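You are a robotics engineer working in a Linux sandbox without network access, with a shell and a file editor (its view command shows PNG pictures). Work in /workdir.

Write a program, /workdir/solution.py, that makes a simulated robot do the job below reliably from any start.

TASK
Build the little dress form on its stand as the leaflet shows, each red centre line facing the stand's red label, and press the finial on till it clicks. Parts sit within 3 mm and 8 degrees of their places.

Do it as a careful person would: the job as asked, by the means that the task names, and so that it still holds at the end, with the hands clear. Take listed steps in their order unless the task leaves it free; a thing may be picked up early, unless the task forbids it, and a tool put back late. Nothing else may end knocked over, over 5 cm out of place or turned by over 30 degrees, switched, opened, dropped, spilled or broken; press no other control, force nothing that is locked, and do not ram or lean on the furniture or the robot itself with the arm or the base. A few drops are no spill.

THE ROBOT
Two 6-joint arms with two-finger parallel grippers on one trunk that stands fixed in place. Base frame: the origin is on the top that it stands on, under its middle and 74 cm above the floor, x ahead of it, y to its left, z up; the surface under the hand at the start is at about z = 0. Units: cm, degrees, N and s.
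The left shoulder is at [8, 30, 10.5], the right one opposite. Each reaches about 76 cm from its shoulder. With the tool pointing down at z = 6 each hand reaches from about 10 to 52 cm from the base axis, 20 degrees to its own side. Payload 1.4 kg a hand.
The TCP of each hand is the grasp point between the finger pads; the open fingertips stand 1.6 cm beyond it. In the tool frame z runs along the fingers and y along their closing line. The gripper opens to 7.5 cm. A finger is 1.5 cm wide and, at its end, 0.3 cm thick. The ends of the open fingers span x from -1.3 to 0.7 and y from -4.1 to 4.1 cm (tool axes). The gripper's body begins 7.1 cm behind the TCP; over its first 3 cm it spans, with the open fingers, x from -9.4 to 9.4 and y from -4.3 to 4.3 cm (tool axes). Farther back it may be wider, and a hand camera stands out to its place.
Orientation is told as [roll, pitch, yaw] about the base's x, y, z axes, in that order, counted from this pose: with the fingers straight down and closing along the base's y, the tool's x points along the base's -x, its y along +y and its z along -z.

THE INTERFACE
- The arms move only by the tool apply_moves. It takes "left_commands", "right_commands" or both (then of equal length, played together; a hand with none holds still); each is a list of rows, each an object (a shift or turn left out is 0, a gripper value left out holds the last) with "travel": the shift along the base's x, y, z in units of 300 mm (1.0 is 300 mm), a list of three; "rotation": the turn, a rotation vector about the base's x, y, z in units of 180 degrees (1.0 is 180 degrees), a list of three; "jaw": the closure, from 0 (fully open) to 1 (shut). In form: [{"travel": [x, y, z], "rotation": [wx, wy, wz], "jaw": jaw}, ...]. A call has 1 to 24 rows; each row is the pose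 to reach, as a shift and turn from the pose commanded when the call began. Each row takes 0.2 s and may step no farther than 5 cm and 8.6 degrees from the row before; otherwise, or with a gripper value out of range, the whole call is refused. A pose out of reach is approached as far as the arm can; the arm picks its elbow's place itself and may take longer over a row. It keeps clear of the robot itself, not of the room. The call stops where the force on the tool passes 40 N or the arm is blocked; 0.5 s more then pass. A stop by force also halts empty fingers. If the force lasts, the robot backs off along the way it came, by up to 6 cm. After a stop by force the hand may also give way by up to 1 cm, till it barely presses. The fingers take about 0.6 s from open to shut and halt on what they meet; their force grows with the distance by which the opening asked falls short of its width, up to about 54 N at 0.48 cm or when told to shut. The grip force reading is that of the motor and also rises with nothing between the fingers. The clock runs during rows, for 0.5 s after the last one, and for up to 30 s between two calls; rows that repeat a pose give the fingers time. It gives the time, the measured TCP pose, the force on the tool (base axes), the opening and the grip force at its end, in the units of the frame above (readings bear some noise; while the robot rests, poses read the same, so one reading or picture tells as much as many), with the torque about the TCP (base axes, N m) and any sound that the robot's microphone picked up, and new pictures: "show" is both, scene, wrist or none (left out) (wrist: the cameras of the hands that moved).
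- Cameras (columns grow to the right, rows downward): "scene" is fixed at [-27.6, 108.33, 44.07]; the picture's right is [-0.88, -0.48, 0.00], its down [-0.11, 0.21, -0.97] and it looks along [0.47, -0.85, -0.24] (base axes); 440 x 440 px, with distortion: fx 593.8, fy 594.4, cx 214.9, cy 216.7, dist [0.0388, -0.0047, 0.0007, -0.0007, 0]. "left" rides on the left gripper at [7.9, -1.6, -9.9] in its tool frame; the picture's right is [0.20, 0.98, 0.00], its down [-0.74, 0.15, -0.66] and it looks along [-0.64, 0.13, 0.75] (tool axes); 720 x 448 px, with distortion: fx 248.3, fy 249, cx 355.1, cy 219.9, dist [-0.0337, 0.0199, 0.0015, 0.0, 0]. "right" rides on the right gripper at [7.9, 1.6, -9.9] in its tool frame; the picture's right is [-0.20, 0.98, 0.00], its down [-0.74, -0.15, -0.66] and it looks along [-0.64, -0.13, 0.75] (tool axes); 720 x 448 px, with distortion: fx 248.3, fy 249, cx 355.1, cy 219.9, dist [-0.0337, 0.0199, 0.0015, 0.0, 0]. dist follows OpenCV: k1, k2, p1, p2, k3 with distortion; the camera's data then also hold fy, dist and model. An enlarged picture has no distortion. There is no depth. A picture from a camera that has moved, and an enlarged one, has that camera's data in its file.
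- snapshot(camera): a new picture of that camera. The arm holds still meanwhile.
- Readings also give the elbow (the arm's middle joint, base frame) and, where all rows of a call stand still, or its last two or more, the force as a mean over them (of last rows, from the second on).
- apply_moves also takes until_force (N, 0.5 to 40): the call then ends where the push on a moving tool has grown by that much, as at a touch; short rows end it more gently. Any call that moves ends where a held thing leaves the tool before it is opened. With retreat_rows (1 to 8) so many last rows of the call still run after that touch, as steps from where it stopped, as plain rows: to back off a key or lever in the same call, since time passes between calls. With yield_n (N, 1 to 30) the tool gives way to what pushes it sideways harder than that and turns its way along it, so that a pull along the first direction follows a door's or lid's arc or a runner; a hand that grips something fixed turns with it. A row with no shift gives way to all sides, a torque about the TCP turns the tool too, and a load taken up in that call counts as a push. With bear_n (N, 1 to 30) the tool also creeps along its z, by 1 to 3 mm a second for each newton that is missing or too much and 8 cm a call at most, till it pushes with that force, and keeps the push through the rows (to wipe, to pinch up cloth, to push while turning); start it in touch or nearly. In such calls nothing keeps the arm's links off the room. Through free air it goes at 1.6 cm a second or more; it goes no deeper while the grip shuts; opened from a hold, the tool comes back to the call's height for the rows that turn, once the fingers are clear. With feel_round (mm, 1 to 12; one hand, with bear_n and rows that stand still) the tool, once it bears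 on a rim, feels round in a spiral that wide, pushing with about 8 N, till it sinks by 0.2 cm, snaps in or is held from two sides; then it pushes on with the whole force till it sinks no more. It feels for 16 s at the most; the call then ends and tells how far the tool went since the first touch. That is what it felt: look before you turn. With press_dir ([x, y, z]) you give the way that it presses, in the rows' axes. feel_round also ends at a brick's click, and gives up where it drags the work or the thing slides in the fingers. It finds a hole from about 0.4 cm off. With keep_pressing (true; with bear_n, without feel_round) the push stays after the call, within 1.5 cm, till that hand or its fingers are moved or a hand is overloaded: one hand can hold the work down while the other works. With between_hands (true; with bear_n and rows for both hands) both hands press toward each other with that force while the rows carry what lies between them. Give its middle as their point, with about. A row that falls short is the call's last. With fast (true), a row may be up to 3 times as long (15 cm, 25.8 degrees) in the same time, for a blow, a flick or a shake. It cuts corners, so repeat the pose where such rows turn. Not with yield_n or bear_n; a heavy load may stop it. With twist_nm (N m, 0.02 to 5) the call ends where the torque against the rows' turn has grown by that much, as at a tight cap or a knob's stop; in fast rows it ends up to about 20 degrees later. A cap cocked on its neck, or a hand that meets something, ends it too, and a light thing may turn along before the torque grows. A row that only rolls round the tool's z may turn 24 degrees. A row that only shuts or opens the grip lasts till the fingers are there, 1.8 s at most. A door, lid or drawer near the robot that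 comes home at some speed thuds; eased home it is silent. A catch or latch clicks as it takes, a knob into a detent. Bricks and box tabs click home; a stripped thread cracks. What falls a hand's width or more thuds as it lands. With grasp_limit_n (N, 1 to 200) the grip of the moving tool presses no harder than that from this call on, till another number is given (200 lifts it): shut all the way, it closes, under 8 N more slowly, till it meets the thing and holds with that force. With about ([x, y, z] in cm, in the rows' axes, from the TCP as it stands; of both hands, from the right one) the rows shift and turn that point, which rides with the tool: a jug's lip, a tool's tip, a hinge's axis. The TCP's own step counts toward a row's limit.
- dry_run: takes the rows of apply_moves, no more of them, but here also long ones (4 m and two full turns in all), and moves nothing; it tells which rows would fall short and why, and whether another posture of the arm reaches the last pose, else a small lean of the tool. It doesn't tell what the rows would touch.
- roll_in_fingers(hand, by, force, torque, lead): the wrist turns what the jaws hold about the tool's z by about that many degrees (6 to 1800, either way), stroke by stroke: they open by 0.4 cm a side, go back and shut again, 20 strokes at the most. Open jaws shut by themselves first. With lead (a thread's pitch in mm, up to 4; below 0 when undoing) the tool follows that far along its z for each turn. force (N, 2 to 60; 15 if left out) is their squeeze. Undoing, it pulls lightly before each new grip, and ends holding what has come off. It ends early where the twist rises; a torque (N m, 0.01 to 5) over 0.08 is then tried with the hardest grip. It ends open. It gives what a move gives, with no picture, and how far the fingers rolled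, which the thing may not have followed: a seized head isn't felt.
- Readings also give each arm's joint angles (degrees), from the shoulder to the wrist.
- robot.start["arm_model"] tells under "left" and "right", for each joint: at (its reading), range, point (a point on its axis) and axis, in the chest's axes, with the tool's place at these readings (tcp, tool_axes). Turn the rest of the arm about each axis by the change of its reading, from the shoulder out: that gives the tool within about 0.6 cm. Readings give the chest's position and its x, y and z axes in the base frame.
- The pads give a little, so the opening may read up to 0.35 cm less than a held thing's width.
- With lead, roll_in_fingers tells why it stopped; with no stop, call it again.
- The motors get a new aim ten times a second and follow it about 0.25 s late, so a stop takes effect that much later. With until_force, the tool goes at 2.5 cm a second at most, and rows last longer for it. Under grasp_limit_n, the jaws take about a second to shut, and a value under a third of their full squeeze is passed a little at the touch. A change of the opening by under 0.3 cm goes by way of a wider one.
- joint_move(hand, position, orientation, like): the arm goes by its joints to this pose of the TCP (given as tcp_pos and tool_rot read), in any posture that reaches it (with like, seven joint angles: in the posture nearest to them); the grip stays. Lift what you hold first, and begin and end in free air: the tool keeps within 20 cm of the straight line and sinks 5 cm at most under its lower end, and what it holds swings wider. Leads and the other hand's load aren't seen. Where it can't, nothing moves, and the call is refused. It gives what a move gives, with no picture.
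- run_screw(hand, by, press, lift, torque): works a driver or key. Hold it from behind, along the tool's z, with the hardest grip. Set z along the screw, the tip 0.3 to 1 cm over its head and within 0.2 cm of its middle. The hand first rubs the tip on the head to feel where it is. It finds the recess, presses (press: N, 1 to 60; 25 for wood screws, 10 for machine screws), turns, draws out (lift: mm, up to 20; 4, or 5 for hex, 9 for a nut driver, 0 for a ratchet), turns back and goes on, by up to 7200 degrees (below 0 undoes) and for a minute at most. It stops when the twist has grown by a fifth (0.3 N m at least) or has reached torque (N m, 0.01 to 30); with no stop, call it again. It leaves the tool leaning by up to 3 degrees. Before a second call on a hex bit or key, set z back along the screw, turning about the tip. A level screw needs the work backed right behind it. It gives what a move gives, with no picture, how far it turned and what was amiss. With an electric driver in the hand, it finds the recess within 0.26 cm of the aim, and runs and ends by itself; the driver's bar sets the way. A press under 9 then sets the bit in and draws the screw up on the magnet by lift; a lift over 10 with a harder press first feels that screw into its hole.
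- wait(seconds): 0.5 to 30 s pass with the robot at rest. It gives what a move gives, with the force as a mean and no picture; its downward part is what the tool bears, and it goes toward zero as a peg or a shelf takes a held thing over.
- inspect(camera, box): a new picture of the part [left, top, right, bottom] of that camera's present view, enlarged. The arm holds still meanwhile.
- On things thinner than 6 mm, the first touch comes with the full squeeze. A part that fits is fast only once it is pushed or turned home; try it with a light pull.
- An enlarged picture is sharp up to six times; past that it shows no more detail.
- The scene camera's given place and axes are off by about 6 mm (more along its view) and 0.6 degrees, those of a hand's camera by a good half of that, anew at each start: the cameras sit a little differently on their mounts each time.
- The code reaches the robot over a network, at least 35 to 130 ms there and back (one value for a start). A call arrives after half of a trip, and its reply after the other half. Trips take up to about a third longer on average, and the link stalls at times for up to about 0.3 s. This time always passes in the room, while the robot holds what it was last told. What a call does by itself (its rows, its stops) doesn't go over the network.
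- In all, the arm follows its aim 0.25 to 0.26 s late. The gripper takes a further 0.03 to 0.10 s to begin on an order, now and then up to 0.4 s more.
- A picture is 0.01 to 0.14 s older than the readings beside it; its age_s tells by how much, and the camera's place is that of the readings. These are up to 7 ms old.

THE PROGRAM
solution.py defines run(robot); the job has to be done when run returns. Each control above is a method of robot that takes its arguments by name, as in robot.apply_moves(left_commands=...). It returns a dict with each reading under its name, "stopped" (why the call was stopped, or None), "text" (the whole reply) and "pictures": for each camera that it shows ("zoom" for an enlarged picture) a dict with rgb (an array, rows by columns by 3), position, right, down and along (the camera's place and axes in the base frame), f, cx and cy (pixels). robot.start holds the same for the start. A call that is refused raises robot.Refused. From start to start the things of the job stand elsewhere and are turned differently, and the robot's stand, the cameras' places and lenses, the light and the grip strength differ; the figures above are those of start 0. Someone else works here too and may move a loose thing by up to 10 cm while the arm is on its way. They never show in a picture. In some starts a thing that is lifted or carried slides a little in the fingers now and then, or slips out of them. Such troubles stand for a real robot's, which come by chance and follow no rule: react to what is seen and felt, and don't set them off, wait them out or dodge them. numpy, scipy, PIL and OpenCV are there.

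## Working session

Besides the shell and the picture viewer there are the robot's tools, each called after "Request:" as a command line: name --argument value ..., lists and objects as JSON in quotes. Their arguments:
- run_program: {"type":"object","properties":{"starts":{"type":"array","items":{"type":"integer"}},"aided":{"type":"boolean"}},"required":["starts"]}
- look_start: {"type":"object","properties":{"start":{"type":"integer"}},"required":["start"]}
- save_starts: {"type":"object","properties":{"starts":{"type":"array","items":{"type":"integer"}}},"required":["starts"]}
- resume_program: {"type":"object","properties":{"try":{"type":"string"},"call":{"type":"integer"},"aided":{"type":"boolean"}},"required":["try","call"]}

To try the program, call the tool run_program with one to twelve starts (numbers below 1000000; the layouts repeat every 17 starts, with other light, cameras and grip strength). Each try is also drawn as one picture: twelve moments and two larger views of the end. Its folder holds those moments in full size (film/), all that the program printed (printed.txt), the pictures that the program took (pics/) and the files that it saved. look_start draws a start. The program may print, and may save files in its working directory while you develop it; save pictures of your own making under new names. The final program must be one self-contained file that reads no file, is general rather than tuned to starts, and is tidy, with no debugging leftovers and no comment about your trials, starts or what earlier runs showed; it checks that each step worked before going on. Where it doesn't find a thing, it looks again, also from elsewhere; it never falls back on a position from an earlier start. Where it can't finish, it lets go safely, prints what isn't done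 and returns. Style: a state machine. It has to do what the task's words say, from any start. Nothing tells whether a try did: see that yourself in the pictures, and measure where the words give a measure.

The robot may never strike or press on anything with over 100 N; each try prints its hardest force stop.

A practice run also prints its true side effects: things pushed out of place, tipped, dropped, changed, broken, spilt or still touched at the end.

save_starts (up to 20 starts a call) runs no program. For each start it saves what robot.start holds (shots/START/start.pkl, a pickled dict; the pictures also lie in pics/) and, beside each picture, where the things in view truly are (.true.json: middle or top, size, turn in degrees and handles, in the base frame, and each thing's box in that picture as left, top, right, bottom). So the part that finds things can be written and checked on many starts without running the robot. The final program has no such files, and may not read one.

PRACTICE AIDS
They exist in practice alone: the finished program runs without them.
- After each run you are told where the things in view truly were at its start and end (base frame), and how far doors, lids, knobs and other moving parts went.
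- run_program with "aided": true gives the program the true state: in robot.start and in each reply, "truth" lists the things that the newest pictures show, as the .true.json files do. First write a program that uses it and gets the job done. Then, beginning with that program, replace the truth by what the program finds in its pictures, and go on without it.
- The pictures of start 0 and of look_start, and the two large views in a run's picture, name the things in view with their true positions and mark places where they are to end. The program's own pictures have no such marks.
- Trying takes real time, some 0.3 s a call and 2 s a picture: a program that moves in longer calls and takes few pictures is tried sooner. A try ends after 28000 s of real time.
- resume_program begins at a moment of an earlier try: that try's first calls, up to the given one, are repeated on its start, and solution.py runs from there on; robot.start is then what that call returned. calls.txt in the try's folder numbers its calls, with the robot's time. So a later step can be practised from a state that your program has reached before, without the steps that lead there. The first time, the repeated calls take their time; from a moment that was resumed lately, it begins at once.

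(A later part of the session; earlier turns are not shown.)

View /workdir/runs/022_start29/film.png

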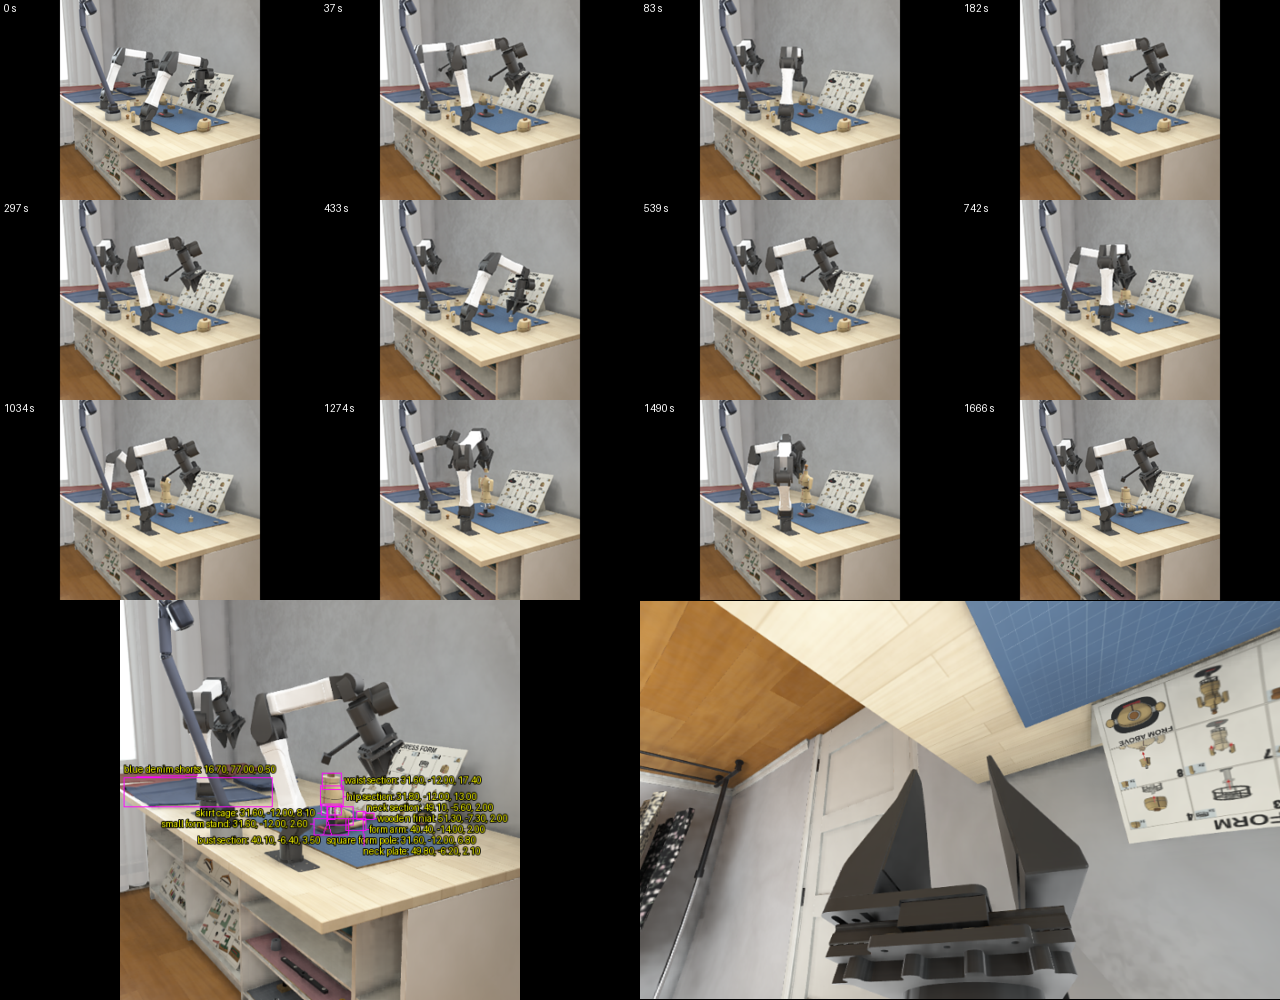

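```bash
cd /workdir && awk '/== CHOOSE second arm call 5[0-9][0-9]/{p=1} /== FETCH plate call 6|== FETCH plate call 7/{p=0} p' runs/022_start27/printed.txt | cut -c1-170 | head -150
```

```text
== CHOOSE second arm call 523 clock 730.4 real 1062 cpu 87
   plan neck 4 left grip yaw 15 tilt 45 w 2.7 FINAL [32.02 -1.71 25.58] yaw -91.5 lean 0.2
== FETCH neck call 523 clock 730.4 real 1063 cpu 89
      round neck 0.99
      refit 0.77 #529 neck [41.36 12.88  0.6 ] yaw -29.0 lean 0.6 TRUE d[ 0.04 -0.01  0.03] yaw -26 tilt 0 (own yaw -29)
   at [ 0.01 -0.03  0.05] [-0.2 -0.7  1. ]
   gap 2.53 2.656737943199781
== PRESENT neck call 533 clock 750.6 real 1081 cpu 90
      refit 0.74 #542 neck [32.17 -1.6  29.1 ] yaw -91.5 lean 0.6 TRUE d[-0.01 -0.03  0.03] yaw -87 tilt 1 (own yaw -91)
   measure [0.19 3.52 0.67] base 0.77 [-0.2  1.  -0.8]
   slid 0.17 0.8
== LINE_UP neck call 542 clock 764.4 real 1101 cpu 92
   settle [0.02 0.02 1.57] [-0.8  0.  -1. ]
      refit 0.78 #548 neck [31.89 -1.73 27.08] yaw -90.7 lean 0.4 TRUE d[0.08 0.06 0.02] yaw -87 tilt 1 (own yaw -91)
   measure [0.19 1.51 0.91] base 0.76 [ 0.2 -0.7  1.4]
   slid 0.07 1.0
== ENTER neck call 549 clock 771.4 real 1109 cpu 92
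   push 0.78 [ 0.06 -0.03  0.95] [-0.5 -0.3  1. ]
   push 0.78 [ 0.09 -0.21  0.93] [ 2.1 -0.6  3.3]
      refit 0.70 #554 neck [32.16 -1.7  26.51] yaw -104.5 lean 0.7 TRUE d[-0.06  0.1  -0.06] yaw -88 tilt 1 (own yaw -104)
   measure [ 0.02  0.94 13.38] base 0.78 [ 1.  -0.1  2.3]
   slid 0.16 13.2
== SEAT neck call 554 clock 775.4 real 1117 cpu 93
   push 0.39 [-0.09 -0.09  0.94] [-1.1  0.5  2.5]
   push 0.05 [ 0.08 -0.31  0.92] [0.2 0.9 3.6]
   push -0.15 [ 0.45 -0.36  0.87] [ 1.2 -0.8  7.4]
      refit 0.69 #561 neck [32.63 -2.15 26.51] yaw -89.8 lean 3.0 TRUE d[-0.04  0.2  -0.05] yaw -75 tilt 3 (own yaw -90)
   measure [0.04 0.98 7.23] base 0.60 [-0.1 -0.3  5.8]
   slid 0.63 5.8
   push -0.15 [ 0.29 -0.29  0.92] [-0.2  1.8  6.7]
      refit 0.69 #566 neck [32.92 -2.54 26.52] yaw -84.1 lean 2.2 TRUE d[-0.04  0.1  -0.04] yaw -70 tilt 2 (own yaw -84)
   measure [0.02 1.03 5.27] base 0.77 [0.5 0.7 6.7]
   slid 0.58 2.4
   push -0.15 [ 0.24 -0.48  0.96] [ 0.6  0.3 10.6]
      refit 0.70 #570 neck [33.26 -3.   26.5 ] yaw -80.4 lean 0.6 TRUE d[-0.02  0.18 -0.06] yaw -68 tilt 1 (own yaw -80)
   measure [0.01 1.06 5.79] base 0.77 [-0.8  1.7  9.9]
   slid 0.63 3.2
TROUBLE Trouble('the neck has slid in the fingers')
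== RECOVER neck call 570 clock 807.4 real 1173 cpu 94
== CHOOSE neck call 572 clock 810.6 real 1178 cpu 94
   plan neck 4 left grip yaw 24 tilt 45 w 2.5 stage [26.92 18.32  0.6 ] yaw -60.0 lean 0.0
== SET_DOWN neck call 572 clock 810.6 real 1180 cpu 95
TROUBLE Trouble('the left arm was held up on its way (None)')
== RECOVER neck call 575 clock 824.8 real 1202 cpu 98
== CHOOSE neck call 576 clock 826.0 real 1203 cpu 98
   plan neck 4 left grip yaw 24 tilt 45 w 2.5 stage [26.92 18.32  0.6 ] yaw -60.0 lean 0.0
== SET_DOWN neck call 576 clock 826.0 real 1204 cpu 99
      round stand 0.94
      refit 0.73 #580 neck [26.92 18.45  5.16] yaw -69.7 lean 0.7 TRUE d[ 0.03 -0.08 -0.  ] yaw -47 tilt 0 (own yaw -70)
   slid 0.11 10.1
   down [ 0.01 -0.1  -0.01] [0.1 0.1 0.5]
      refit 0.74 #587 neck [26.9  18.23  0.61] yaw -42.9 lean 0.3 TRUE d[-0.02  0.01  0.04] yaw -37 tilt 0 (own yaw -43)
== CHOOSE neck call 587 clock 838.1 real 1222 cpu 99
   plan neck 99 right grip yaw 105 tilt 45 w 2.6 FINAL [33.19 -2.91 25.45] yaw -83.1 lean 5.5
== FETCH neck call 587 clock 838.1 real 1224 cpu 100
      round neck 0.96
      refit 0.83 #594 neck [26.94 18.29  0.58] yaw -37.1 lean 0.2 TRUE d[0.02 0.07 0.02] yaw -37 tilt 0 (own yaw -37)
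   at [-0.01 -0.05 -0.1 ] [ 0.5 -1.1  0. ]
   gap 2.74 2.6428026236365323
== PRESENT neck call 604 clock 871.2 real 1264 cpu 103
      refit 0.86 #613 neck [33.42 -2.68 29.13] yaw -83.4 lean 6.6 TRUE d[ 0.15 -0.09 -0.15] yaw -84 tilt 7 (own yaw -83)
   measure [0.83 3.63 1.44] base 0.15 [-0.2  0.5 -1.4]
TROUBLE Trouble('the bust has moved')
== RECOVER neck call 613 clock 886.0 real 1291 cpu 105
== CHOOSE neck call 614 clock 887.9 real 1293 cpu 105
== SEARCH neck call 614 clock 887.9 real 1293 cpu 105
      find stand False [0.47 0.16 0.26]
      find stand True [0.47 0.16 0.26]
   found stand stand [31.94 -1.69  0.64] yaw -89.8 lean 0.5 TRUE d[ 0.06 -0.02  0.01] yaw -90 tilt 0 (own yaw -90)
== CHOOSE neck call 624 clock 909.8 real 1335 cpu 114
   plan neck 4 right grip yaw 106 tilt 45 w 2.7 FINAL [32.66 -3.31 25.52] yaw -82.1 lean 6.1
== PRESENT neck call 624 clock 909.8 real 1336 cpu 116
      refit 0.89 #634 neck [32.6  -3.47 28.38] yaw -82.7 lean 5.7 TRUE d[ 0.01 -0.05  0.11] yaw -83 tilt 6 (own yaw -83)
   measure [0.31 2.96 2.48] base 0.19 [0.3 0.4 0.7]
TROUBLE Trouble('the bust has moved')
== RECOVER neck call 634 clock 927.0 real 1366 cpu 117
== CHOOSE neck call 636 clock 929.7 real 1369 cpu 117
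== SEARCH neck call 636 clock 929.7 real 1369 cpu 117
      find stand False [0.47 0.17 0.15]
      find stand True [0.47 0.17 0.15]
   found stand stand [31.94 -1.69  0.64] yaw -89.8 lean 0.5 TRUE d[ 0.06 -0.02  0.01] yaw -90 tilt 0 (own yaw -90)
== CHOOSE neck call 646 clock 949.2 real 1404 cpu 123
   plan neck 4 right grip yaw 106 tilt 45 w 2.7 FINAL [32.33 -2.88 25.48] yaw -80.4 lean 6.2
== PRESENT neck call 646 clock 949.2 real 1405 cpu 124
      refit 0.90 #656 neck [32.43 -3.16 28.28] yaw -81.4 lean 5.3 TRUE d[ 0.02 -0.14  0.  ] yaw -81 tilt 5 (own yaw -81)
   measure [0.86 2.88 1.11] base 0.38 [1.1 0.4 1.1]
   slid 0.88 1.6
== LINE_UP neck call 656 clock 965.3 real 1432 cpu 125
   settle [-0.02  0.01  1.55] [1.5 1.9 2. ]
      refit 0.86 #662 neck [31.96 -1.92 26.96] yaw -82.2 lean 5.6 TRUE d[ 0.01 -0.02 -0.01] yaw -82 tilt 5 (own yaw -82)
   measure [0.21 1.45 4.31] base 0.73 [-0.3  0.3  0.8]
   slid 0.64 3.8
== ENTER neck call 663 clock 972.9 real 1443 cpu 126
   push 0.78 [0.   0.08 0.57] [-0.7 -1.  -1.6]
      refit 0.85 #667 neck [31.85 -1.62 26.12] yaw -83.8 lean 1.0 TRUE d[-0.02  0.04 -0.05] yaw -84 tilt 1 (own yaw -84)
   measure [0.05 0.59 0.46] base 0.69 [ 0.2 -0.3  0.5]
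   slid 0.10 1.0
== SEAT neck call 667 clock 976.1 real 1449 cpu 126
   push 0.39 [-0.01 -0.07  0.3 ] [ 0.4  1.  -0.2]
   push 0.05 [ 0.   -0.02  0.29] [1.2 0.3 0.1]
   push -0.15 [0.12 0.14 0.1 ] [0.7 0.1 1.4]
      refit 0.78 #673 neck [31.97 -1.54 25.56] yaw -84.4 lean 2.0 TRUE d[-0.06  0.05 -0.01] yaw -84 tilt 1 (own yaw -84)
   measure [0.01 0.03 1.62] base 0.69 [1.  0.1 1.4]
   slid 0.15 2.3
== RELEASE neck call 673 clock 981.5 real 1461 cpu 126
   eased [0.05 0.01 0.04] [-0.8  0.  -0.7]
== CHECK neck call 677 clock 987.0 real 1469 cpu 126
      refit 0.61 #679 neck [31.87 -1.63 25.51] yaw -84.4 lean 0.2 TRUE d[-0.03  0.05 -0.05] yaw -84 tilt 0 (own yaw -84)
   check neck [ 0.01 -0.    0.33] neck [31.87 -1.63 25.51] yaw -84.4 lean 0.2 TRUE d[-0.03  0.05 -0.05] yaw -84 tilt 0 (own yaw -84)
== CHOOSE neck call 679 clock 987.0 real 1472 cpu 126
   plan plate 4 right grip yaw 15 tilt 45 w 3.0 FINAL [31.87 -1.63 27.92] yaw 35.6 lean 0.2
```

```bash
cd /workdir && cat src/e_fit.py && cat src/c_shape.py
```

```text
# ---------------------------------------------------------------- fitting outlines to pictures

def spread(turn, shift):
    """Covariance of a pose from standard deviations in degrees and cm."""
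    return np.diag(np.r_[np.radians(np.broadcast_to(turn, 3)), np.broadcast_to(shift, 3)] ** 2)


class Thing:
    """A shape at a pose that is known to within a covariance."""

    def __init__(self, kind, shape, at, doubt=None):
        self.kind, self.shape, self.pose, self.doubt = kind, shape, at, doubt

    @property
    def middle(self):
        return carry(self.pose, self.shape.middle)

    def moved(self, at, doubt=None):
        return Thing(self.kind, self.shape, at, doubt)

    def hides(self, P, eye):
        back = inverse(self.pose)
        return self.shape.hides(carry(back, P), carry(back, eye))

    def gap(self, P):
        return self.shape.gap(carry(inverse(self.pose), P))


class Balls:
    """Spheres that stand for the robot's links and mast."""

    def __init__(self, balls):
        self.centres, self.radii = balls[:, :3], balls[:, 3] - 1.0

    def hides(self, P, eye):
        length = np.linalg.norm(P - eye, axis=1)[:, None]
        along = (P - eye) @ (self.centres - eye).T / length
        aside = ((self.centres - eye) ** 2).sum(1) - along ** 2
        return ((along > 0) & (along < length) & (aside < self.radii ** 2)).any(1)


class Shot:
    """A picture, the pose of its camera, and what of the robot stood in the way: its own hand and other screens."""

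    def __init__(self, lens, at, doubt, hand=None, screens=(), grey=0.0):
        self.lens, self.pose, self.doubt, self.grey = lens, at, doubt, grey
        self.hand, self.screens = hand, list(screens)
        self.motors, self.located = None, False

    @property
    def eye(self):
        return self.pose[:3, 3]

    def project(self, P):
        C = (P - self.eye) @ self.pose[:3, :3]
        return np.where(C[..., 2:] > 1.0, self.lens.pixels(C), -1e4)

    def sees(self, P, others=()):
        seen = self.lens.shows(self.project(P), 4)
        for screen in [*([self.hand.moved(self.pose @ self.hand.pose)] if self.hand else []), *self.screens, *others]:
            if seen.any():
                seen[seen] = ~screen.hides(P[seen], self.eye)
        return seen

    def outline(self, thing, others=()):
        P, N, paint, rim = thing.shape.outline(carry(inverse(thing.pose), self.eye))
        P, N = carry(thing.pose, P), N @ thing.pose[:3, :3].T
        seen = self.sees(P, [other for other in others if other is not thing])
        return P[seen], N[seen], paint[seen], rim[seen]


class Trace:
    """The edges that a picture shows near the outline of one thing."""

    def __init__(self, shot, thing, outline, reach):
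        self.shot, self.thing = shot, thing
        self.P, self.N, self.paint, self.rim = outline
        uv = shot.project(self.P)
        across = (shot.project(self.P + 0.01 * self.N) - uv) / 0.01
        scale = np.linalg.norm(across, axis=1)
        across /= scale[:, None]
        step = 1 if reach * np.median(scale) < 18 else 2 if reach * np.median(scale) < 40 else 4
        half = int(np.clip(reach * np.median(scale) / step, 2, 20)) + 3
        line = uv[:, None] + (np.arange(-half, half + 1) * step)[:, None] * across[:, None]
        aside = (across[:, ::-1] * [-1, 1])[:, None] * 1.5 * step
        before, middle, after = (sample(shot.lens.tones(0.8 * step), line + k * aside) for k in (-1, 0, 1))
        strength = self.strength((before + middle + after) / 3, np.abs(after - before).mean(-1) / 3)
        left, peak, right = strength[:, :-2], strength[:, 1:-1], strength[:, 2:]
        best = np.argsort(-np.where((peak >= left) & (peak > right), peak, -1), axis=1)[:, :3]
        left, peak, right = (np.take_along_axis(a, best, 1) for a in (left, peak, right))
        nudge = np.clip(0.5 * (left - right) / np.minimum(left + right - 2 * peak, -1e-6), -0.5, 0.5)
        self.pixel = step / scale
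        self.offsets = (best + nudge - (half - 3)) * self.pixel[:, None]
        self.weights = np.where((peak >= left) & (peak > right), peak.clip(0) ** 2 / (peak ** 2 + 0.03 ** 2), 0)
        self.weights *= 0.6 + 0.4 * peak.clip(1e-6) / peak[:, :1].clip(1e-6)

    def strength(self, profile, lengthwise):
        """How much each step of a profile looks like the edge of that paint."""
        slope = (profile[:, 3:-1] - profile[:, 1:-3]) / 2
        light = slope.mean(-1)
        general = np.sqrt(light ** 2 + (slope[..., 0] - slope[..., 2]) ** 2 + 2 * (slope[..., 0] - slope[..., 1]) ** 2)
        warmth = profile[:, :-4, 0] - profile[:, :-4, 2] - self.shot.grey
        warm = (self.rim & (self.paint <= WOOD))[:, None]
        general *= np.where(warm, np.clip((warmth - 0.05) / 0.12, 0, 1), 1)
        paint = self.paint[:, None]
        strength = np.select([paint == RED, paint == BLACK, paint == SHINY],
                             [1.5 * (slope[..., 1] - slope[..., 0]), light * self.rim[:, None],
                              np.where(light < 0, 1, 0.25) * general], general)
        return strength - 0.7 * lengthwise[:, 2:-2]

    def slopes(self, about):
        return np.c_[np.cross(self.P - about.pose[:3, 3], self.N), self.N]

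    def pull(self, moved, width):
        """Where the edges draw each point, and how surely."""
        width = np.maximum(width, 0.8 * self.pixel)[:, None]
        w = self.weights / (1 + ((self.offsets - moved[:, None]) / width) ** 2) ** 3
        total = w.sum(1)
        return (w * self.offsets).sum(1) / (total + 1e-9), total / (total + 0.15) / (0.04 ** 2 + self.pixel ** 2)

    def support(self):
        """For each point, how clearly an edge lies right there."""
        return (self.weights * (np.abs(self.offsets) < np.maximum(0.05, 1.1 * self.pixel)[:, None])).max(1)


def trace_all(things, shots, others, reach):
    outlines = ((shot, thing, shot.outline(thing, [*things, *others])) for shot in shots for thing in things)
    return [Trace(*item, reach) for item in outlines if len(item[2][0]) >= 8]


def fit(things, shots, others=(), reaches=(0.5, 0.2, 0.1), cameras=True):
    """Moves things, and within their doubt the cameras, until the outlines lie on the pictures' edges."""
    nodes = list(things) + (list(shots) if cameras else [])
    slot = {id(node): slice(6 * i, 6 * i + 6) for i, node in enumerate(nodes)}
    starts = [node.pose for node in nodes]
    prior = np.zeros((6 * len(nodes),) * 2)
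    for node in nodes:
        prior[slot[id(node)], slot[id(node)]] = np.linalg.inv(node.doubt)
    H, traces = prior, []
    for reach in reaches:
        traces = trace_all(things, shots, others, reach)
        if not traces:
            break
        blocks = []
        for trace in traces:
            J = np.zeros((len(trace.P), len(prior)))
            J[:, slot[id(trace.thing)]] = trace.slopes(trace.thing)
            if cameras:
                J[:, slot[id(trace.shot)]] = -trace.slopes(trace.shot)
            blocks.append(J)
        J = np.concatenate(blocks)
        back = prior @ np.concatenate([difference(start, node.pose) for start, node in zip(starts, nodes)])
        step = np.zeros(len(prior))
        for width in reach * np.array([1.2, 1, 0.8, 0.65, 0.5, 0.4, 0.3, 0.3]):
            goal, weight = map(np.concatenate, zip(*(trace.pull(block @ step, width) for trace, block in zip(traces, blocks))))
            H = (J.T * weight) @ J + prior
            step = np.linalg.solve(H, (J.T * weight) @ goal + back)
        for node in nodes:
            node.pose = nudged(node.pose, step[slot[id(node)]])
    covariance = np.linalg.inv(H)
    for thing in things:
        thing.doubt = covariance[slot[id(thing)], slot[id(thing)]]


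def support(thing, shots, others=()):
    """The share of the thing's outline that the pictures bear out, and the number of points seen."""
    values = [trace.support() for trace in trace_all([thing], shots, others, 0.1)]
    return (np.concatenate(values).mean(), sum(map(len, values))) if values else (0.0, 0)

# ---------------------------------------------------------------- shapes

CLOTH, WOOD, METAL, DARK, RED, BLACK, SHINY = range(7)
STEP = 0.12


def along_line(a, b):
    n = max(1, int(round(np.linalg.norm(np.subtract(b, a)) / STEP)))
    return np.array(a, float) + np.outer((np.arange(n) + 0.5) / n, np.subtract(b, a))


class Creases:
    """Sharp edges: points, tangents and the normals of the two faces that meet there."""

    def __init__(self, points, tangents, first, second, paint):
        self.points, self.paint = points, paint
        self.tangents, self.first, self.second = (np.broadcast_to(v, points.shape) for v in (tangents, first, second))

    def outline(self, eye):
        ray = unit(self.points - eye)
        a, b = -(self.first * ray).sum(1), -(self.second * ray).sum(1)
        seen = np.maximum(a, b) > 0.06
        N = unit(np.cross(self.tangents[seen], ray[seen]))
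        N *= np.where((N * (self.first + self.second)[seen]).sum(1) < 0, -1, 1)[:, None]
        return self.points[seen], N, np.minimum(a, b)[seen] < 0.06


def joined(creases):
    return Creases(*(np.concatenate([getattr(c, name) for c in creases])
                     for name in ('points', 'tangents', 'first', 'second')), creases[0].paint)


class Block:
    """A convex solid."""

    def __init__(self, corners, paint, drawn=None):
        corners = np.array(corners, float)
        hull = ConvexHull(corners)
        self.planes = np.unique(hull.equations.round(5), axis=0)
        self.paint = paint
        creases, skin = [], [corners]
        for i, j in ((i, j) for i, near in enumerate(hull.neighbors) for j in near if i < j):
            a, b = corners[np.intersect1d(hull.simplices[i], hull.simplices[j])]
            points = along_line(a, b)
            skin.append(points[1::3])
            if hull.equations[i, :3] @ hull.equations[j, :3] < 0.9:
                points = points[drawn(points)] if drawn else points
                creases.append(Creases(points, unit(b - a), hull.equations[i, :3], hull.equations[j, :3], paint))
        self.edges = [joined(creases)]
        self.skin = np.concatenate(skin)

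    def hides(self, P, eye):
        height = P @ self.planes[:, :3].T + self.planes[:, 3] + 0.02
        rate = (eye - P) @ self.planes[:, :3].T
        t = -height / np.where(np.abs(rate) < 1e-9, 1e-9, rate)
        return np.where(rate < 0, t, 0).max(1).clip(0) < np.where(rate >= 0, t, 1).min(1).clip(None, 1)

    def gap(self, P):
        return (P @ self.planes[:, :3].T + self.planes[:, 3]).max(1)


def box(half_x, half_y, low, high, paint, x=0.0, y=0.0):
    return Block(list(itertools.product((x - half_x, x + half_x), (y - half_y, y + half_y), (low, high))), paint)


def opening(half_x, half_y, z, facing, paint, x=0.0):
    """The rim of a rectangular hole in a level face."""
    corners = np.array([[x - half_x, -half_y, z], [x + half_x, -half_y, z], [x + half_x, half_y, z], [x - half_x, half_y, z]])
    return joined([Creases(along_line(a, b), unit(b - a), facing * EZ, facing * EZ, paint)
                   for a, b in zip(corners, np.roll(corners, -1, 0))])


def oval(a, front, back, angles, power=2.0):
    c, s = np.cos(angles), np.sin(angles)
    return np.sign(c) * np.abs(c) ** (2 / power) * a, np.abs(s) ** (2 / power) * np.where(s < 0, -front, back)


def ring(row, facing, paint, power=2.0, wall=True):
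    """The edge of a level oval face or hole, given like a row of a loft."""
    z, a, front, back, x = row
    fine = np.c_[(*oval(a, front, back, np.linspace(0, 2 * np.pi, 721), power), np.zeros(721))] + [x, 0, z]
    length = np.r_[0, np.cumsum(np.linalg.norm(np.diff(fine, axis=0), axis=1))]
    marks = np.linspace(0, length[-1], max(16, int(length[-1] / STEP)), endpoint=False)
    points = np.stack([np.interp(marks, length, column) for column in fine.T], 1)
    tangents = unit(np.roll(points, -1, 0) - np.roll(points, 1, 0))
    return Creases(points, tangents, facing * EZ, np.cross(tangents, EZ) if wall else facing * EZ, paint)


def bore(radius, z, facing, paint):
    return ring((z, radius, radius, radius, 0), facing, paint, wall=False)


class Loft:
    """A solid through level ovals: rows of height, half width, depth to the front and to the back, and shift in x."""

    def __init__(self, rows, paint, power=2.0, rims=(True, True)):
        rows = np.array([list(row) + [0] * (5 - len(row)) for row in rows], float)
        self.rows, self.paint, self.power = rows, paint, power
        length = np.r_[0, np.cumsum(np.linalg.norm(np.diff(rows[:, :2], axis=0), axis=1))]
        count = max(4, int(length[-1] / STEP))
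        z = np.interp((np.arange(count) + 0.5) / count * length[-1], length, rows[:, 0])
        self.mesh = self.girth(z[:, None], int(np.clip(rows[:, 1:4].max() * 24, 32, 96)))[:, :-1]
        self.normals = unit(np.cross(np.roll(self.mesh, -1, 1) - np.roll(self.mesh, 1, 1), np.gradient(self.mesh, axis=0)))
        self.offsets = (self.mesh * self.normals).sum(-1)
        ends = [ring(rows[0], -1, paint, power), ring(rows[-1], 1, paint, power)]
        self.edges = [self] + [end for end, drawn in zip(ends, rims) if drawn]
        self.skin = np.concatenate([self.mesh[2::4, ::4].reshape(-1, 3)] + [end.points[::3] for end in ends])
        self.low, self.high = self.skin.min(0) - 0.05, self.skin.max(0) + 0.05

    def level(self, z):
        return [np.interp(z, self.rows[:, 0], column) for column in self.rows.T[1:]]

    def girth(self, z, count=48):
        a, front, back, x = self.level(z)
        u, v = oval(a, front, back, np.linspace(0, 2 * np.pi, count + 1), self.power)
        return np.stack([u + x, v, z + 0 * u], -1)

    def front_line(self):
        z = np.linspace(0.08, self.rows[-1, 0] - 0.08, 14)
        return np.c_[0 * z, -self.level(z)[1] - 0.03, z]

    def outline(self, eye):
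        facing = self.normals @ eye - self.offsets
        points, normals = [], []
        for axis in (0, 1):
            beyond = np.roll(facing, -1, axis)
            crossed = facing * beyond < 0
            if axis == 0:
                crossed[-1] = False
            t = (facing[crossed] / (facing - beyond)[crossed])[:, None]
            points.append(self.mesh[crossed] * (1 - t) + np.roll(self.mesh, -1, axis)[crossed] * t)
            normals.append(self.normals[crossed] * (1 - t) + np.roll(self.normals, -1, axis)[crossed] * t)
        points = np.concatenate(points)
        return points, unit(np.concatenate(normals)), np.ones(len(points), bool)

    def gap(self, P):
        z = P[..., 2]
        a, front, back, x = self.level(z)
        u, v, b = np.abs(P[..., 0] - x), np.abs(P[..., 1]), np.where(P[..., 1] < 0, front, back)
        level = ((u / a) ** self.power + (v / b) ** self.power) ** (1 / self.power) + 1e-6
        aside = np.maximum(np.hypot(u, v) * (1 - 1 / level), (level - 1) * np.minimum(a, b))
        return np.maximum(aside, np.maximum(self.rows[0, 0] - z, z - self.rows[-1, 0]))

    def hides(self, P, eye):
        D = eye - P
        D = np.where(np.abs(D) < 1e-9, 1e-9, D)
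        a, b = (self.low - P) / D, (self.high - P) / D
        enter, leave = np.minimum(a, b).max(1).clip(0), np.maximum(a, b).min(1).clip(None, 1)
        hidden = enter < leave
        t = enter[hidden, None] + (leave - enter)[hidden, None] * np.linspace(0.01, 0.99, 18) ** 1.4
        hidden[hidden] = (self.gap(P[hidden, None] + t[..., None] * D[hidden, None]) < -0.03).any(1)
        return hidden


class Wires:
    """Round rods along polylines, or with three half sizes for a radius, tapes."""

    def __init__(self, lines, radius, paint):
        pieces = [(a, b) for line in lines for a, b in zip(np.array(line, float), np.array(line, float)[1:])]
        points = [along_line(a, b)[::2] for a, b in pieces]
        self.tangents = np.concatenate([np.tile(unit(b - a), (len(p), 1)) for (a, b), p in zip(pieces, points)])
        self.points, self.radius, self.paint = np.concatenate(points), np.array(radius), paint

    def outline(self, eye):
        N = unit(np.cross(self.tangents, self.points - eye))
        N, points = np.r_[N, -N], np.r_[self.points, self.points]
        return points + self.radius * (np.sign(N) if self.radius.ndim else N), N, np.ones(len(N), bool)


class Shape:
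    """Solids that hide and collide, and further lines that only show."""

    def __init__(self, solids, lines=(), bulk=None):
        self.solids = list(solids)
        self.edges = [edge for solid in solids for edge in solid.edges] + list(lines)
        self.bulk = list(bulk or solids)
        self.skin = np.concatenate([solid.skin for solid in self.bulk])
        self.middle = (self.skin.min(0) + self.skin.max(0)) / 2
        self.radius = np.linalg.norm(self.skin - self.middle, axis=1).max()

    def hides(self, P, eye):
        hidden = np.zeros(len(P), bool)
        ray = unit(P - eye)
        near = np.linalg.norm(np.cross(self.middle - eye, ray), axis=1) < self.radius
        for solid in self.solids if near.any() else ():
            hidden[near] |= solid.hides(P[near], eye)
        return hidden

    def outline(self, eye):
        """Visible edge points, their normals across the line of sight, paint, and whether the shape ends there."""
        parts = [(*edge.outline(eye), edge.paint) for edge in self.edges]
        P, N, rim = (np.concatenate([part[i] for part in parts]) for i in range(3))
        paint = np.concatenate([np.full(len(part[0]), part[3]) for part in parts])
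        seen = ~self.hides(P, eye)
        return P[seen], N[seen], paint[seen], rim[seen]

    def gap(self, P):
        return np.min([solid.gap(P) for solid in self.bulk], 0)
```

```bash
cd /workdir/runs/022_start27 && python3 -c "
import cv2,numpy as np
ims=[cv2.imread('fit_%04d_neck.jpg'%n) for n in (542,548,554)]
cv2.imwrite('/workdir/v/a.jpg',np.vstack(ims))"
```

```text
(no output)
```

View /workdir/v/a.jpg

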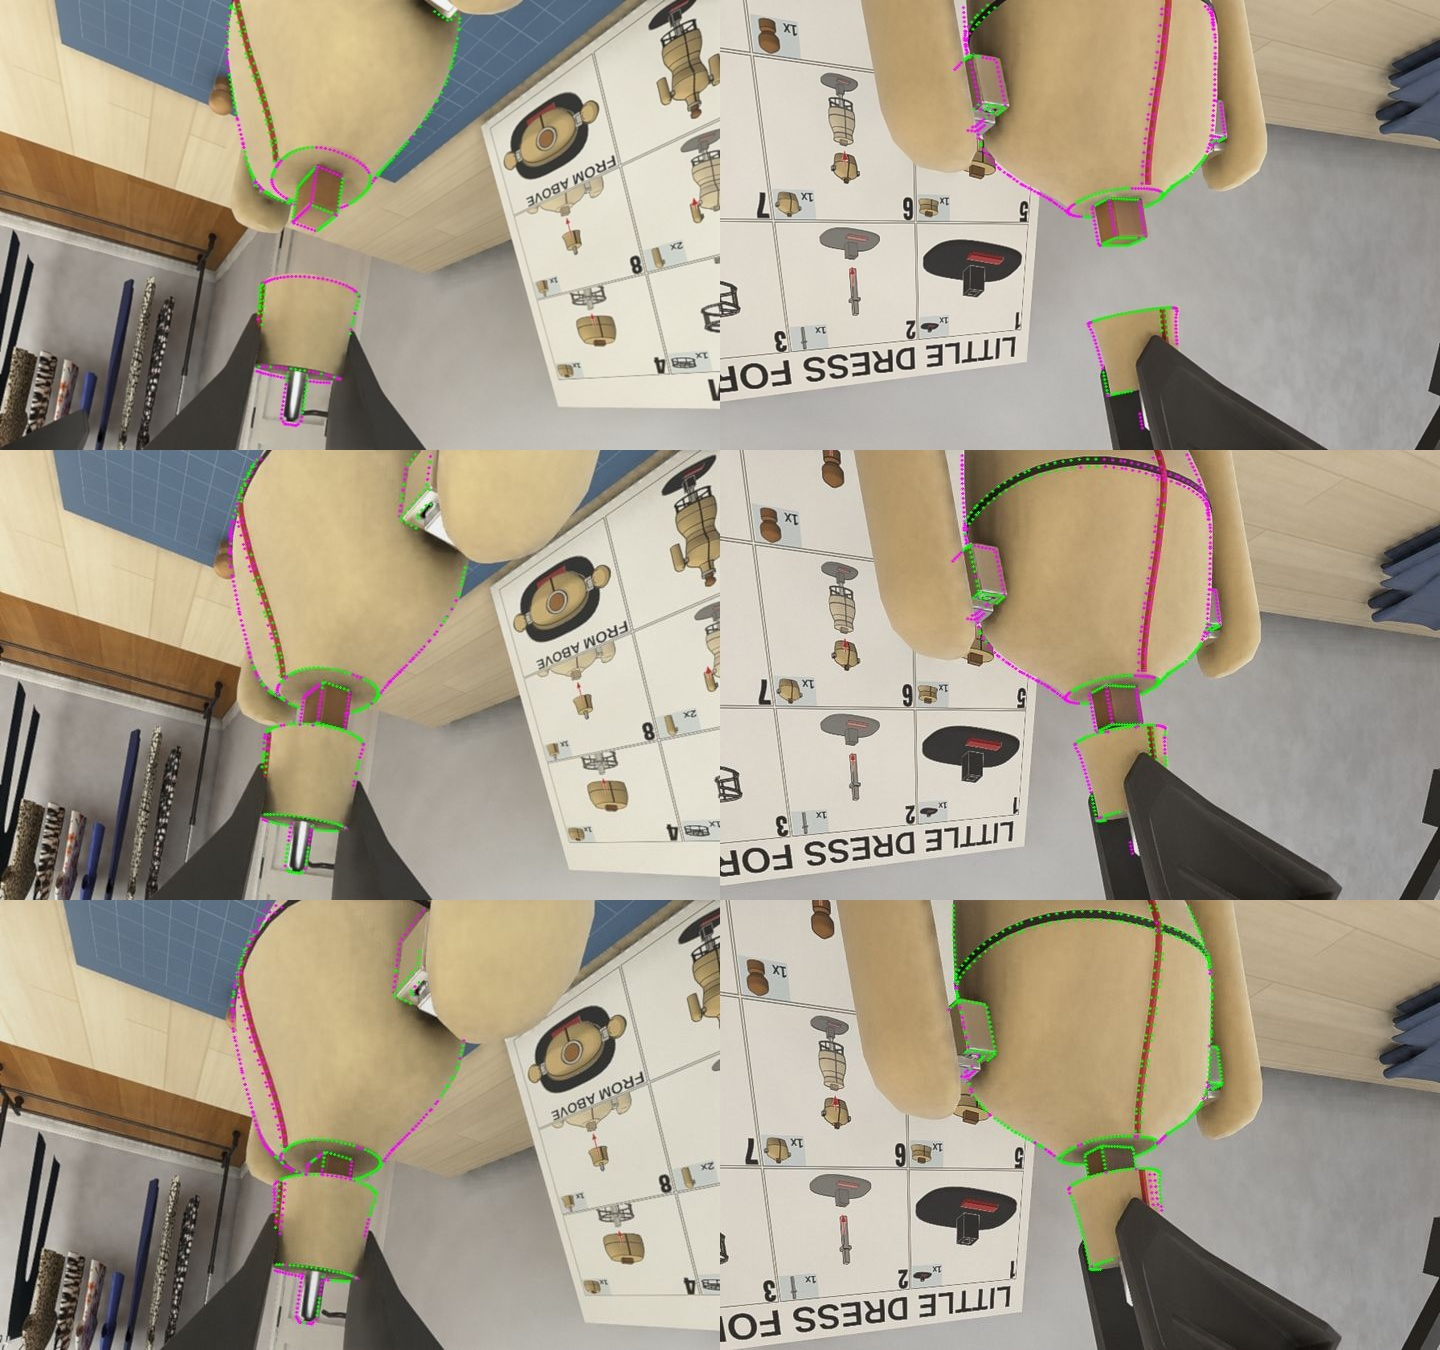

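```bash
cd /workdir && cat src/j_find.py src/i_scout.py
```

```text
# ---------------------------------------------------------------- finding parts

def directions(count):
    z, around = np.linspace(-1, 1, count), 2.39996 * np.arange(count)
    return np.c_[np.sqrt(1 - z * z) * np.cos(around), np.sqrt(1 - z * z) * np.sin(around), z]


SIGHT_LINES = directions(200)

# The turns that a coarse search has to tell apart, for a part that stands upright.
SEARCH_TURNS = {
    'stand': range(0, 180, 15), 'holder': range(0, 90, 22), 'hip': range(0, 180, 15), 'bust': range(0, 360, 18),
    'waist': range(0, 180, 18), 'cage': range(0, 180, 15), 'arm': range(0, 360, 45), 'neck': (0, 90), 'finial': (0,),
    'plate': (0,), 'pole': (0, 30, 60),
}


@functools.cache
def sketch(kind, line):
    """Some points of a part's outline as seen along one of the sight lines, and their normals."""
    P, N, _, _ = SHAPES[kind].outline(SHAPES[kind].middle + 30 * SIGHT_LINES[line])
    return np.stack([P, N])[:, np.linspace(0, len(P) - 1, 40).astype(int)].astype('f4')


@functools.cache
def attitudes(kind):
    """The ways, other than upright, in which a part can come to rest."""
    skin, downs = SHAPES[kind].skin - SHAPES[kind].middle, directions(1500)
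    height = (skin @ downs.T).max(0)
    found = [-EZ]
    for i in np.argsort(height):
        if height[i] <= height[downs @ downs[i] > 0.97].min() + 0.01 and (found @ downs[i]).max() < 0.75:
            found.append(downs[i])
    return [turn_between(down, -EZ) if down[2] < 0.999 else rx(180) for down in found[1:]]


class EdgeMap:
    """For each pixel of a picture and each of eight directions, how far it is to an edge that runs so."""

    def __init__(self, shot):
        self.shot = shot
        r, g, b = np.moveaxis(shot.lens.tones(1.0), -1, 0)
        channels = np.dstack([(r + g + b) / 3, r - b, 1.4 * (r - g)])
        gx, gy = (cv2.Sobel(channels, cv2.CV_32F, *order) / 8 for order in ((1, 0), (0, 1)))
        even, odd = (gx * gx - gy * gy).sum(-1), 2 * (gx * gy).sum(-1)
        strength, angle = np.hypot(even, odd) ** 0.5, np.arctan2(odd, even) / 2
        y, x = np.indices(r.shape, 'f4')
        beside = [cv2.remap(strength, x + s * np.cos(angle), y + s * np.sin(angle), cv2.INTER_LINEAR) for s in (-1, 1)]
        self.blue = cv2.erode((b - r > 0.2).astype('u1'), np.ones((5, 5), 'u1')) > 0
        edge = (strength >= np.maximum(*beside)) & (strength > max(0.018, 3.5 * np.median(strength))) & ~self.blue
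        self.distance = np.array([cv2.distanceTransform((~edge | (np.cos(2 * angle - k * np.pi / 4) < 0.72)).astype('u1'), cv2.DIST_L2, 3)
                                  for k in range(8)])
        coarse = np.c_[x[::4, ::4].ravel(), y[::4, ::4].ravel()]
        free = shot.sees(carry(shot.pose, 24 * shot.lens.rays(coarse.astype(float))))
        self.free = cv2.resize(free.reshape(x[::4, ::4].shape).astype('u1'), r.shape[::-1], interpolation=cv2.INTER_NEAREST) > 0

    def look_up(self, C):
        """Rows and columns of points in the camera's frame, and whether the picture shows them."""
        uv = self.shot.lens.pixels(C)
        u, v = np.moveaxis(np.clip(uv + 0.5, 0, self.shot.lens.size - 1).astype(int), -1, 0)
        return v, u, self.free[v, u] & (C[..., 2] > 1)

    def is_bare(self, P):
        """Whether the picture shows the points, and no edge anywhere near them."""
        C = carry(inverse(self.shot.pose), P)
        v, u, shown = self.look_up(C)
        reach = 3.2 * self.shot.lens.f[0] / np.maximum(C[:, 2], 1)
        around = cv2.distanceTransform(self.free.astype('u1'), cv2.DIST_L2, 3)[v, u]
        return shown & (self.distance[:, v, u].min(0) > reach) & (around > reach)

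    def match(self, kind, poses, tolerance):
        """For each pose, how much of the outline lies on edges, and how much of it the picture shows."""
        local = (inverse(self.shot.pose) @ poses).astype('f4')
        R, middle = local[:, :3, :3], local[:, :3, :3] @ SHAPES[kind].middle + local[:, :3, 3]
        near = self.shot.lens.shows(self.shot.lens.pixels(middle), -10) & (np.linalg.norm(middle, axis=1) < 58) & (middle[:, 2] > 4)
        hits, total = np.zeros((2, len(poses)))
        if near.any():
            lines, index = np.unique((-(middle[near, None] @ R[near])[:, 0] @ SIGHT_LINES.T).argmax(1), return_inverse=True)
            turned_sketch = np.array([sketch(kind, line) for line in lines])[index] @ R[near, None].swapaxes(-1, -2)
            C, N = turned_sketch[:, 0] + local[near, None, :3, 3], turned_sketch[:, 1]
            v, u, shown = self.look_up(C)
            way = np.round(np.arctan2(N[..., 1], N[..., 0]) * 8 / np.pi).astype(int) % 8
            miss = self.distance[way, v, u] * C[..., 2] / self.shot.lens.f[0] / tolerance
            hits[near], total[near] = (np.maximum(0, 1 - miss * miss) * shown).mean(1), shown.mean(1)
        return hits, total


def resting(room, kind, turn, places):
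    """Poses of a part that is turned so and rests at each of the places, leaning where it is on the board's edge."""
    skin = (SHAPES[kind].skin - SHAPES[kind].middle) @ turn.T
    foot = skin[skin[:, 2] < skin[:, 2].min() + 0.3, :2]
    local = (places - room.board[:3, 3]) @ room.board[:3, :2]
    beyond = np.abs(local) - BOARD_HALF
    outward = (np.sign(local) * (beyond == beyond.max(1, keepdims=True))) @ room.board[:2, :2].T
    beyond, extent = beyond.max(1), foot @ outward.T
    lean = np.where((beyond > 0) & (beyond < -extent.min(0) - 0.1), BOARD_TOP / np.maximum(beyond + extent.max(0), 1.8), 0)
    R = Rotation.from_rotvec(np.cross(EZ, np.c_[outward, 0 * lean]) * lean[:, None]).as_matrix()
    poses = np.tile(np.eye(4), (len(places), 1, 1))
    poses[:, :3, :3] = R @ turn
    poses[:, :3, 3] = np.c_[places[:, :2], np.where(beyond > 0, lean * extent.max(0), BOARD_TOP)]
    poses[:, :3, 3] -= R @ (turn @ SHAPES[kind].middle + skin[:, 2].min() * EZ)
    return poses


def loose_doubt(room, thing, turn, shift):
    """How far off a loose part may be; where it stands flat, it can neither lean nor float."""
    foot = carry(thing.pose, thing.shape.skin[thing.shape.skin[:, 2] < 0.3])
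    inside = room.inside_board(foot)
    if lean_of(thing.pose) < 3 and thing.pose[2, 3] < 1 and (inside.min() > -0.5 * np.ptp(inside) + 0.8 or inside.max() < -0.8):
        return spread([1.5 if thing.kind == 'pole' else 0.25] * 2 + [turn], [shift, shift, 0.04])
    return spread([max(3, turn / 3)] * 2 + [turn], [shift, shift, 0.25])


# The red marks: points along each, the way it faces, and how many degrees round the part its surroundings reach.
MARKS = {kind: (SHAPES[kind].solids[0].front_line(), -EY, sweep)
         for kind, sweep in (('hip', 20), ('waist', 24), ('bust', 22), ('neck', 36))}
MARKS['stand'] = (along_line([0, -3.8, 1.4], [0, -2.6, 1.4]), EZ, 80)


def red_evidence(thing, shots, others):
    """How strongly the pictures speak for the red mark where the thing's pose has it: over 0 for, under 0 against."""
    line, normal, sweep = MARKS[thing.kind]
    fan = carry(thing.pose, [line @ rz(angle).T for angle in np.linspace(-sweep, sweep, 25)])
    total = 0.0
    for shot in shots:
        facing = unit(shot.eye - fan[12]) @ thing.pose[:3, :3] @ normal
        seen = shot.sees(fan[12], [thing, *others]) & (facing > 0.25)
        if seen.sum() >= 4:
            tones = sample(shot.lens.tones(1.0), shot.project(fan[:, seen]))
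            redness = np.median(tones[..., 0] - tones[..., 1], 1)
            contrast = redness[8:17].max() - max(np.median(redness[:7]), np.median(redness[-7:]))
            pixels = min(2, 0.19 * facing[seen].mean() * shot.lens.f[0] / np.linalg.norm(shot.eye - thing.middle))
            total += seen.mean() * pixels * np.clip(contrast / (0.025 * pixels + 0.015) - 1, -0.7, 1)
    return total


def face_front(thing, shots, others):
    """Turns a part about its axis to where the pictures have its red mark; True if that changed its pose."""
    if thing.kind not in MARKS:
        return False
    poses = [thing.pose @ pose(R=rz(turn)) for turn in (ROUND if thing.kind == 'neck' else (0, 180))]
    evidence = np.array([red_evidence(thing.moved(at), shots, others) for at in poses])
    if evidence.max() - evidence[0] < 0.15 + 0.3 * evidence.max():
        return False
    thing.pose = poses[(ndimage.gaussian_filter1d(evidence, len(poses) / 20, mode='wrap') + evidence / 2).argmax()]
    return True


class Finder:
    """Searches pictures for parts round a place on the table."""

    def __init__(self, room, centre, radius):
        self.room, self.maps = room, []
        self.cells = room.table_cells(centre, radius, 1.0)

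    def add(self, shot):
        self.maps.append(EdgeMap(shot))
        self.cells = self.cells[~self.maps[-1].is_bare(self.cells + EZ)]

    def score(self, kind, poses, tolerance):
        hits, total = np.sum([edges.match(kind, poses, tolerance) for edges in self.maps], 0)
        return hits / (total + 0.8)

    def proposals(self, kind, turns, count):
        """The poses, well apart, at which the part's outline lies best on the edges."""
        cells = self.cells
        for thing in self.room.things:
            if (thing.kind, kind) != ('holder', 'pole') and thing.pose[2, 3] < 4:
                cells = cells[thing.gap(cells + 0.6 * EZ) > 0.3]
        if not len(cells):
            return []
        scores = np.array([self.score(kind, resting(self.room, kind, turn, cells), 1.0) for turn in turns])
        steps = np.array(list(itertools.product((-0.5, 0, 0.5), (-0.5, 0, 0.5), [0])))
        found = []
        for _ in range(4 * count):
            i, j = np.unravel_index(scores.argmax(), scores.shape)
            alike = [np.trace(turn.T @ turns[i]) > 2.3 for turn in turns]
            scores[np.ix_(alike, np.linalg.norm(cells - cells[j], axis=1) < 1.9)] = 0
            poses = np.concatenate([resting(self.room, kind, rz(d) @ turns[i], cells[j] + steps) for d in (-7, 0, 7)])
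            fine = self.score(kind, poses, 0.5)
            found.append((fine.max(), poses[fine.argmax()]))
        return [at for score, at in sorted(found, key=lambda item: -item[0])[:count] if score > 0.2]

    def views(self, thing):
        """The pictures that show the thing best."""
        points = carry(thing.pose, thing.shape.skin[::10])
        worth = [edges.shot.sees(points, self.room.things).mean() / np.linalg.norm(edges.shot.eye - thing.middle) for edges in self.maps]
        return [self.maps[i].shot for i in np.argsort(worth)[::-1][:6] if worth[i] > 0.006]

    def verified(self, thing):
        """Fits the part, and tells how far the pictures bear it out."""
        shots = self.views(thing)
        for reaches in ((0.7, 0.4), (0.25, 0.15)):
            thing.doubt = loose_doubt(self.room, thing, 12, 0.6)
            fit([thing], shots, self.room.things, reaches, cameras=False)
        values = [trace.support() for trace in trace_all([thing], shots, self.room.things, 0.1)]
        return sum(value.mean() for value in values) / (len(values) + 0.5) if len(values) > 1 else 0.0

    def find(self, kind, any_way_up):
        """The best supported part of that kind which isn't known yet, or None."""
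        starts = self.proposals(kind, [rz(yaw) for yaw in SEARCH_TURNS[kind]], 3)
        starts += [thing.pose for thing in self.room.things if (thing.kind, kind) == ('holder', 'pole')]
        if any_way_up and kind not in ('stand', 'holder', 'plate'):
            starts += self.proposals(kind, [rz(yaw) @ turn for turn in attitudes(kind) for yaw in range(0, 360, 20)], 6)
        things = [Thing(kind, SHAPES[kind], at) for at in starts]
        scores = [self.verified(thing) for thing in things]
        log('      find', kind, any_way_up, np.round(scores, 2))
        if not things or max(scores) < (0.4 if any_way_up else 0.48):
            return None
        thing = things[np.argmax(scores)]
        if face_front(thing, [edges.shot for edges in self.maps], self.room.things):
            self.verified(thing)
        return thing

# ---------------------------------------------------------------- looking round

def lookout(hand, turn):
    return pose([28, SIDE[hand] * 25, 21], aim(SIDE[hand] * (turn - 50), 28))


def find_board(shots):
    """A rough pose of the board, from where the pictures show blue; None if there is too little."""
    x, y = np.mgrid[-10:80, -75:76]
    cells = np.c_[x.ravel(), y.ravel(), np.full(x.size, BOARD_TOP)]
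    votes = np.zeros(len(cells), 'f4')
    for shot in shots:
        seen = shot.sees(cells) & (np.linalg.norm(cells - shot.eye, axis=1) < 60)
        votes[seen] += np.where(sample(blueness(shot.lens), shot.project(cells[seen])) > 0.2, 1, -1)
    around = np.stack(np.mgrid[-44:45, -44:45], -1)
    best = (400, None)
    for yaw in range(-44, 45, 2):
        outside = (np.abs(around @ rz(yaw)[:2, :2]) - BOARD_HALF).max(-1)
        kernel = np.clip(-outside, -1, 1) * (outside < 4)
        score = cv2.filter2D(np.sign(votes).reshape(x.shape), -1, kernel, borderType=cv2.BORDER_CONSTANT)
        if score.max() > best[0]:
            best = (score.max(), pose(cells[score.argmax()] * [1, 1, 0], rz(yaw)))
    return best[1]


class Scout:
    """Takes pictures of a region of the table, each from where it adds most to those there are."""

    def __init__(self, planner, centre, radius, shots=()):
        self.planner, self.room, self.shots = planner, planner.room, list(shots)
        self.cells = self.room.table_cells(centre, radius, min(4.0, radius / 6)) + EZ
        self.seen = np.zeros((len(self.cells), 6))
        self.tried = {hand: [] for hand in HANDS}
        for shot in self.shots:
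            self.count(shot)

    def worth(self, eye):
        """How well a camera there would show each cell, and from which side."""
        rays = eye - self.cells
        distance = np.linalg.norm(rays, axis=-1)
        side = (np.arctan2(rays[..., 1], rays[..., 0]) * 3 / np.pi % 6).astype(int) % 6
        return np.minimum(33 / distance, 1) ** 3 * np.clip(3 * rays[..., 2] / distance - 1, 0, 1), side

    def count(self, shot):
        worth, side = self.worth(shot.eye)
        self.seen[np.arange(len(side)), side] += worth * shot.sees(self.cells, self.room.things)

    def gain(self, eye, seen):
        worth, side = self.worth(eye)
        need = np.exp(-0.7 * self.seen.sum(1, keepdims=True) - self.seen)
        return (worth * seen * need[np.arange(len(need)), side]).mean(-1)

    def options(self, arm):
        """Tool poses, the most promising first."""
        places = itertools.product((10, 18, 26, 34, 42), SIDE[arm.hand] * np.arange(-4, 53, 8), (17, 23))
        turns = [aim(heading, tilt) for heading in range(-180, 180, 20) for tilt in (5, 20, 35)]
        poses = np.array([pose(place, turn) for place in places for turn in turns])
        most_strain, margin = (1.2, TRAVEL_MARGIN + 1) if len(arm.model.sightings) > 3 else (0.4, 3.9)
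        poses = poses[strain(arm, poses) < most_strain]
        cameras = poses @ arm.model.eye
        C = (self.cells - cameras[:, None, :3, 3]) @ cameras[:, :3, :3]
        slope = C[..., :2] / np.maximum(C[..., 2:], 0.01)
        free = (np.abs(slope) < [1.35, 0.85]).all(-1) & ((slope[..., 1] < -0.05) | (np.abs(slope[..., 0]) > 0.85))
        gains = self.gain(cameras[:, None, :3, 3], free)
        other, found = arm.other.posture(arm.other.tool), []
        for i in np.argsort(-gains)[:300]:
            if sum(gain > 0.9 * gains[i] for gain, _ in found) >= 4:
                break
            if (all(sum(apart(poses[i], T)) > 12 for T in self.tried[arm.hand])
                    and self.planner.is_clear(arm, poses[i], arm.gap, margin, other, above=OVER_PARTS + 2)):
                shot = arm.shot_of(arm.anchor.lens, cameras[i], None)
                shot.screens[1] = Balls(np.r_[MAST, other.balls, arm.posture(poses[i]).balls[:2]])
                found.append((self.gain(shot.eye, shot.sees(self.cells, self.room.things)), i))
        return [poses[i] for _, i in sorted(found, reverse=True)[:4]]

    def look(self, arm):
        """One more picture, from where the arm can show most; None if it gets nowhere."""
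        for T in self.options(arm):
            self.tried[arm.hand].append(T)
            if arm.travel(T, 1):
                self.planner.rig.pause()
                self.shots.append(arm.snapshot())
                self.count(self.shots[-1])
                return self.shots[-1]
        return None
```

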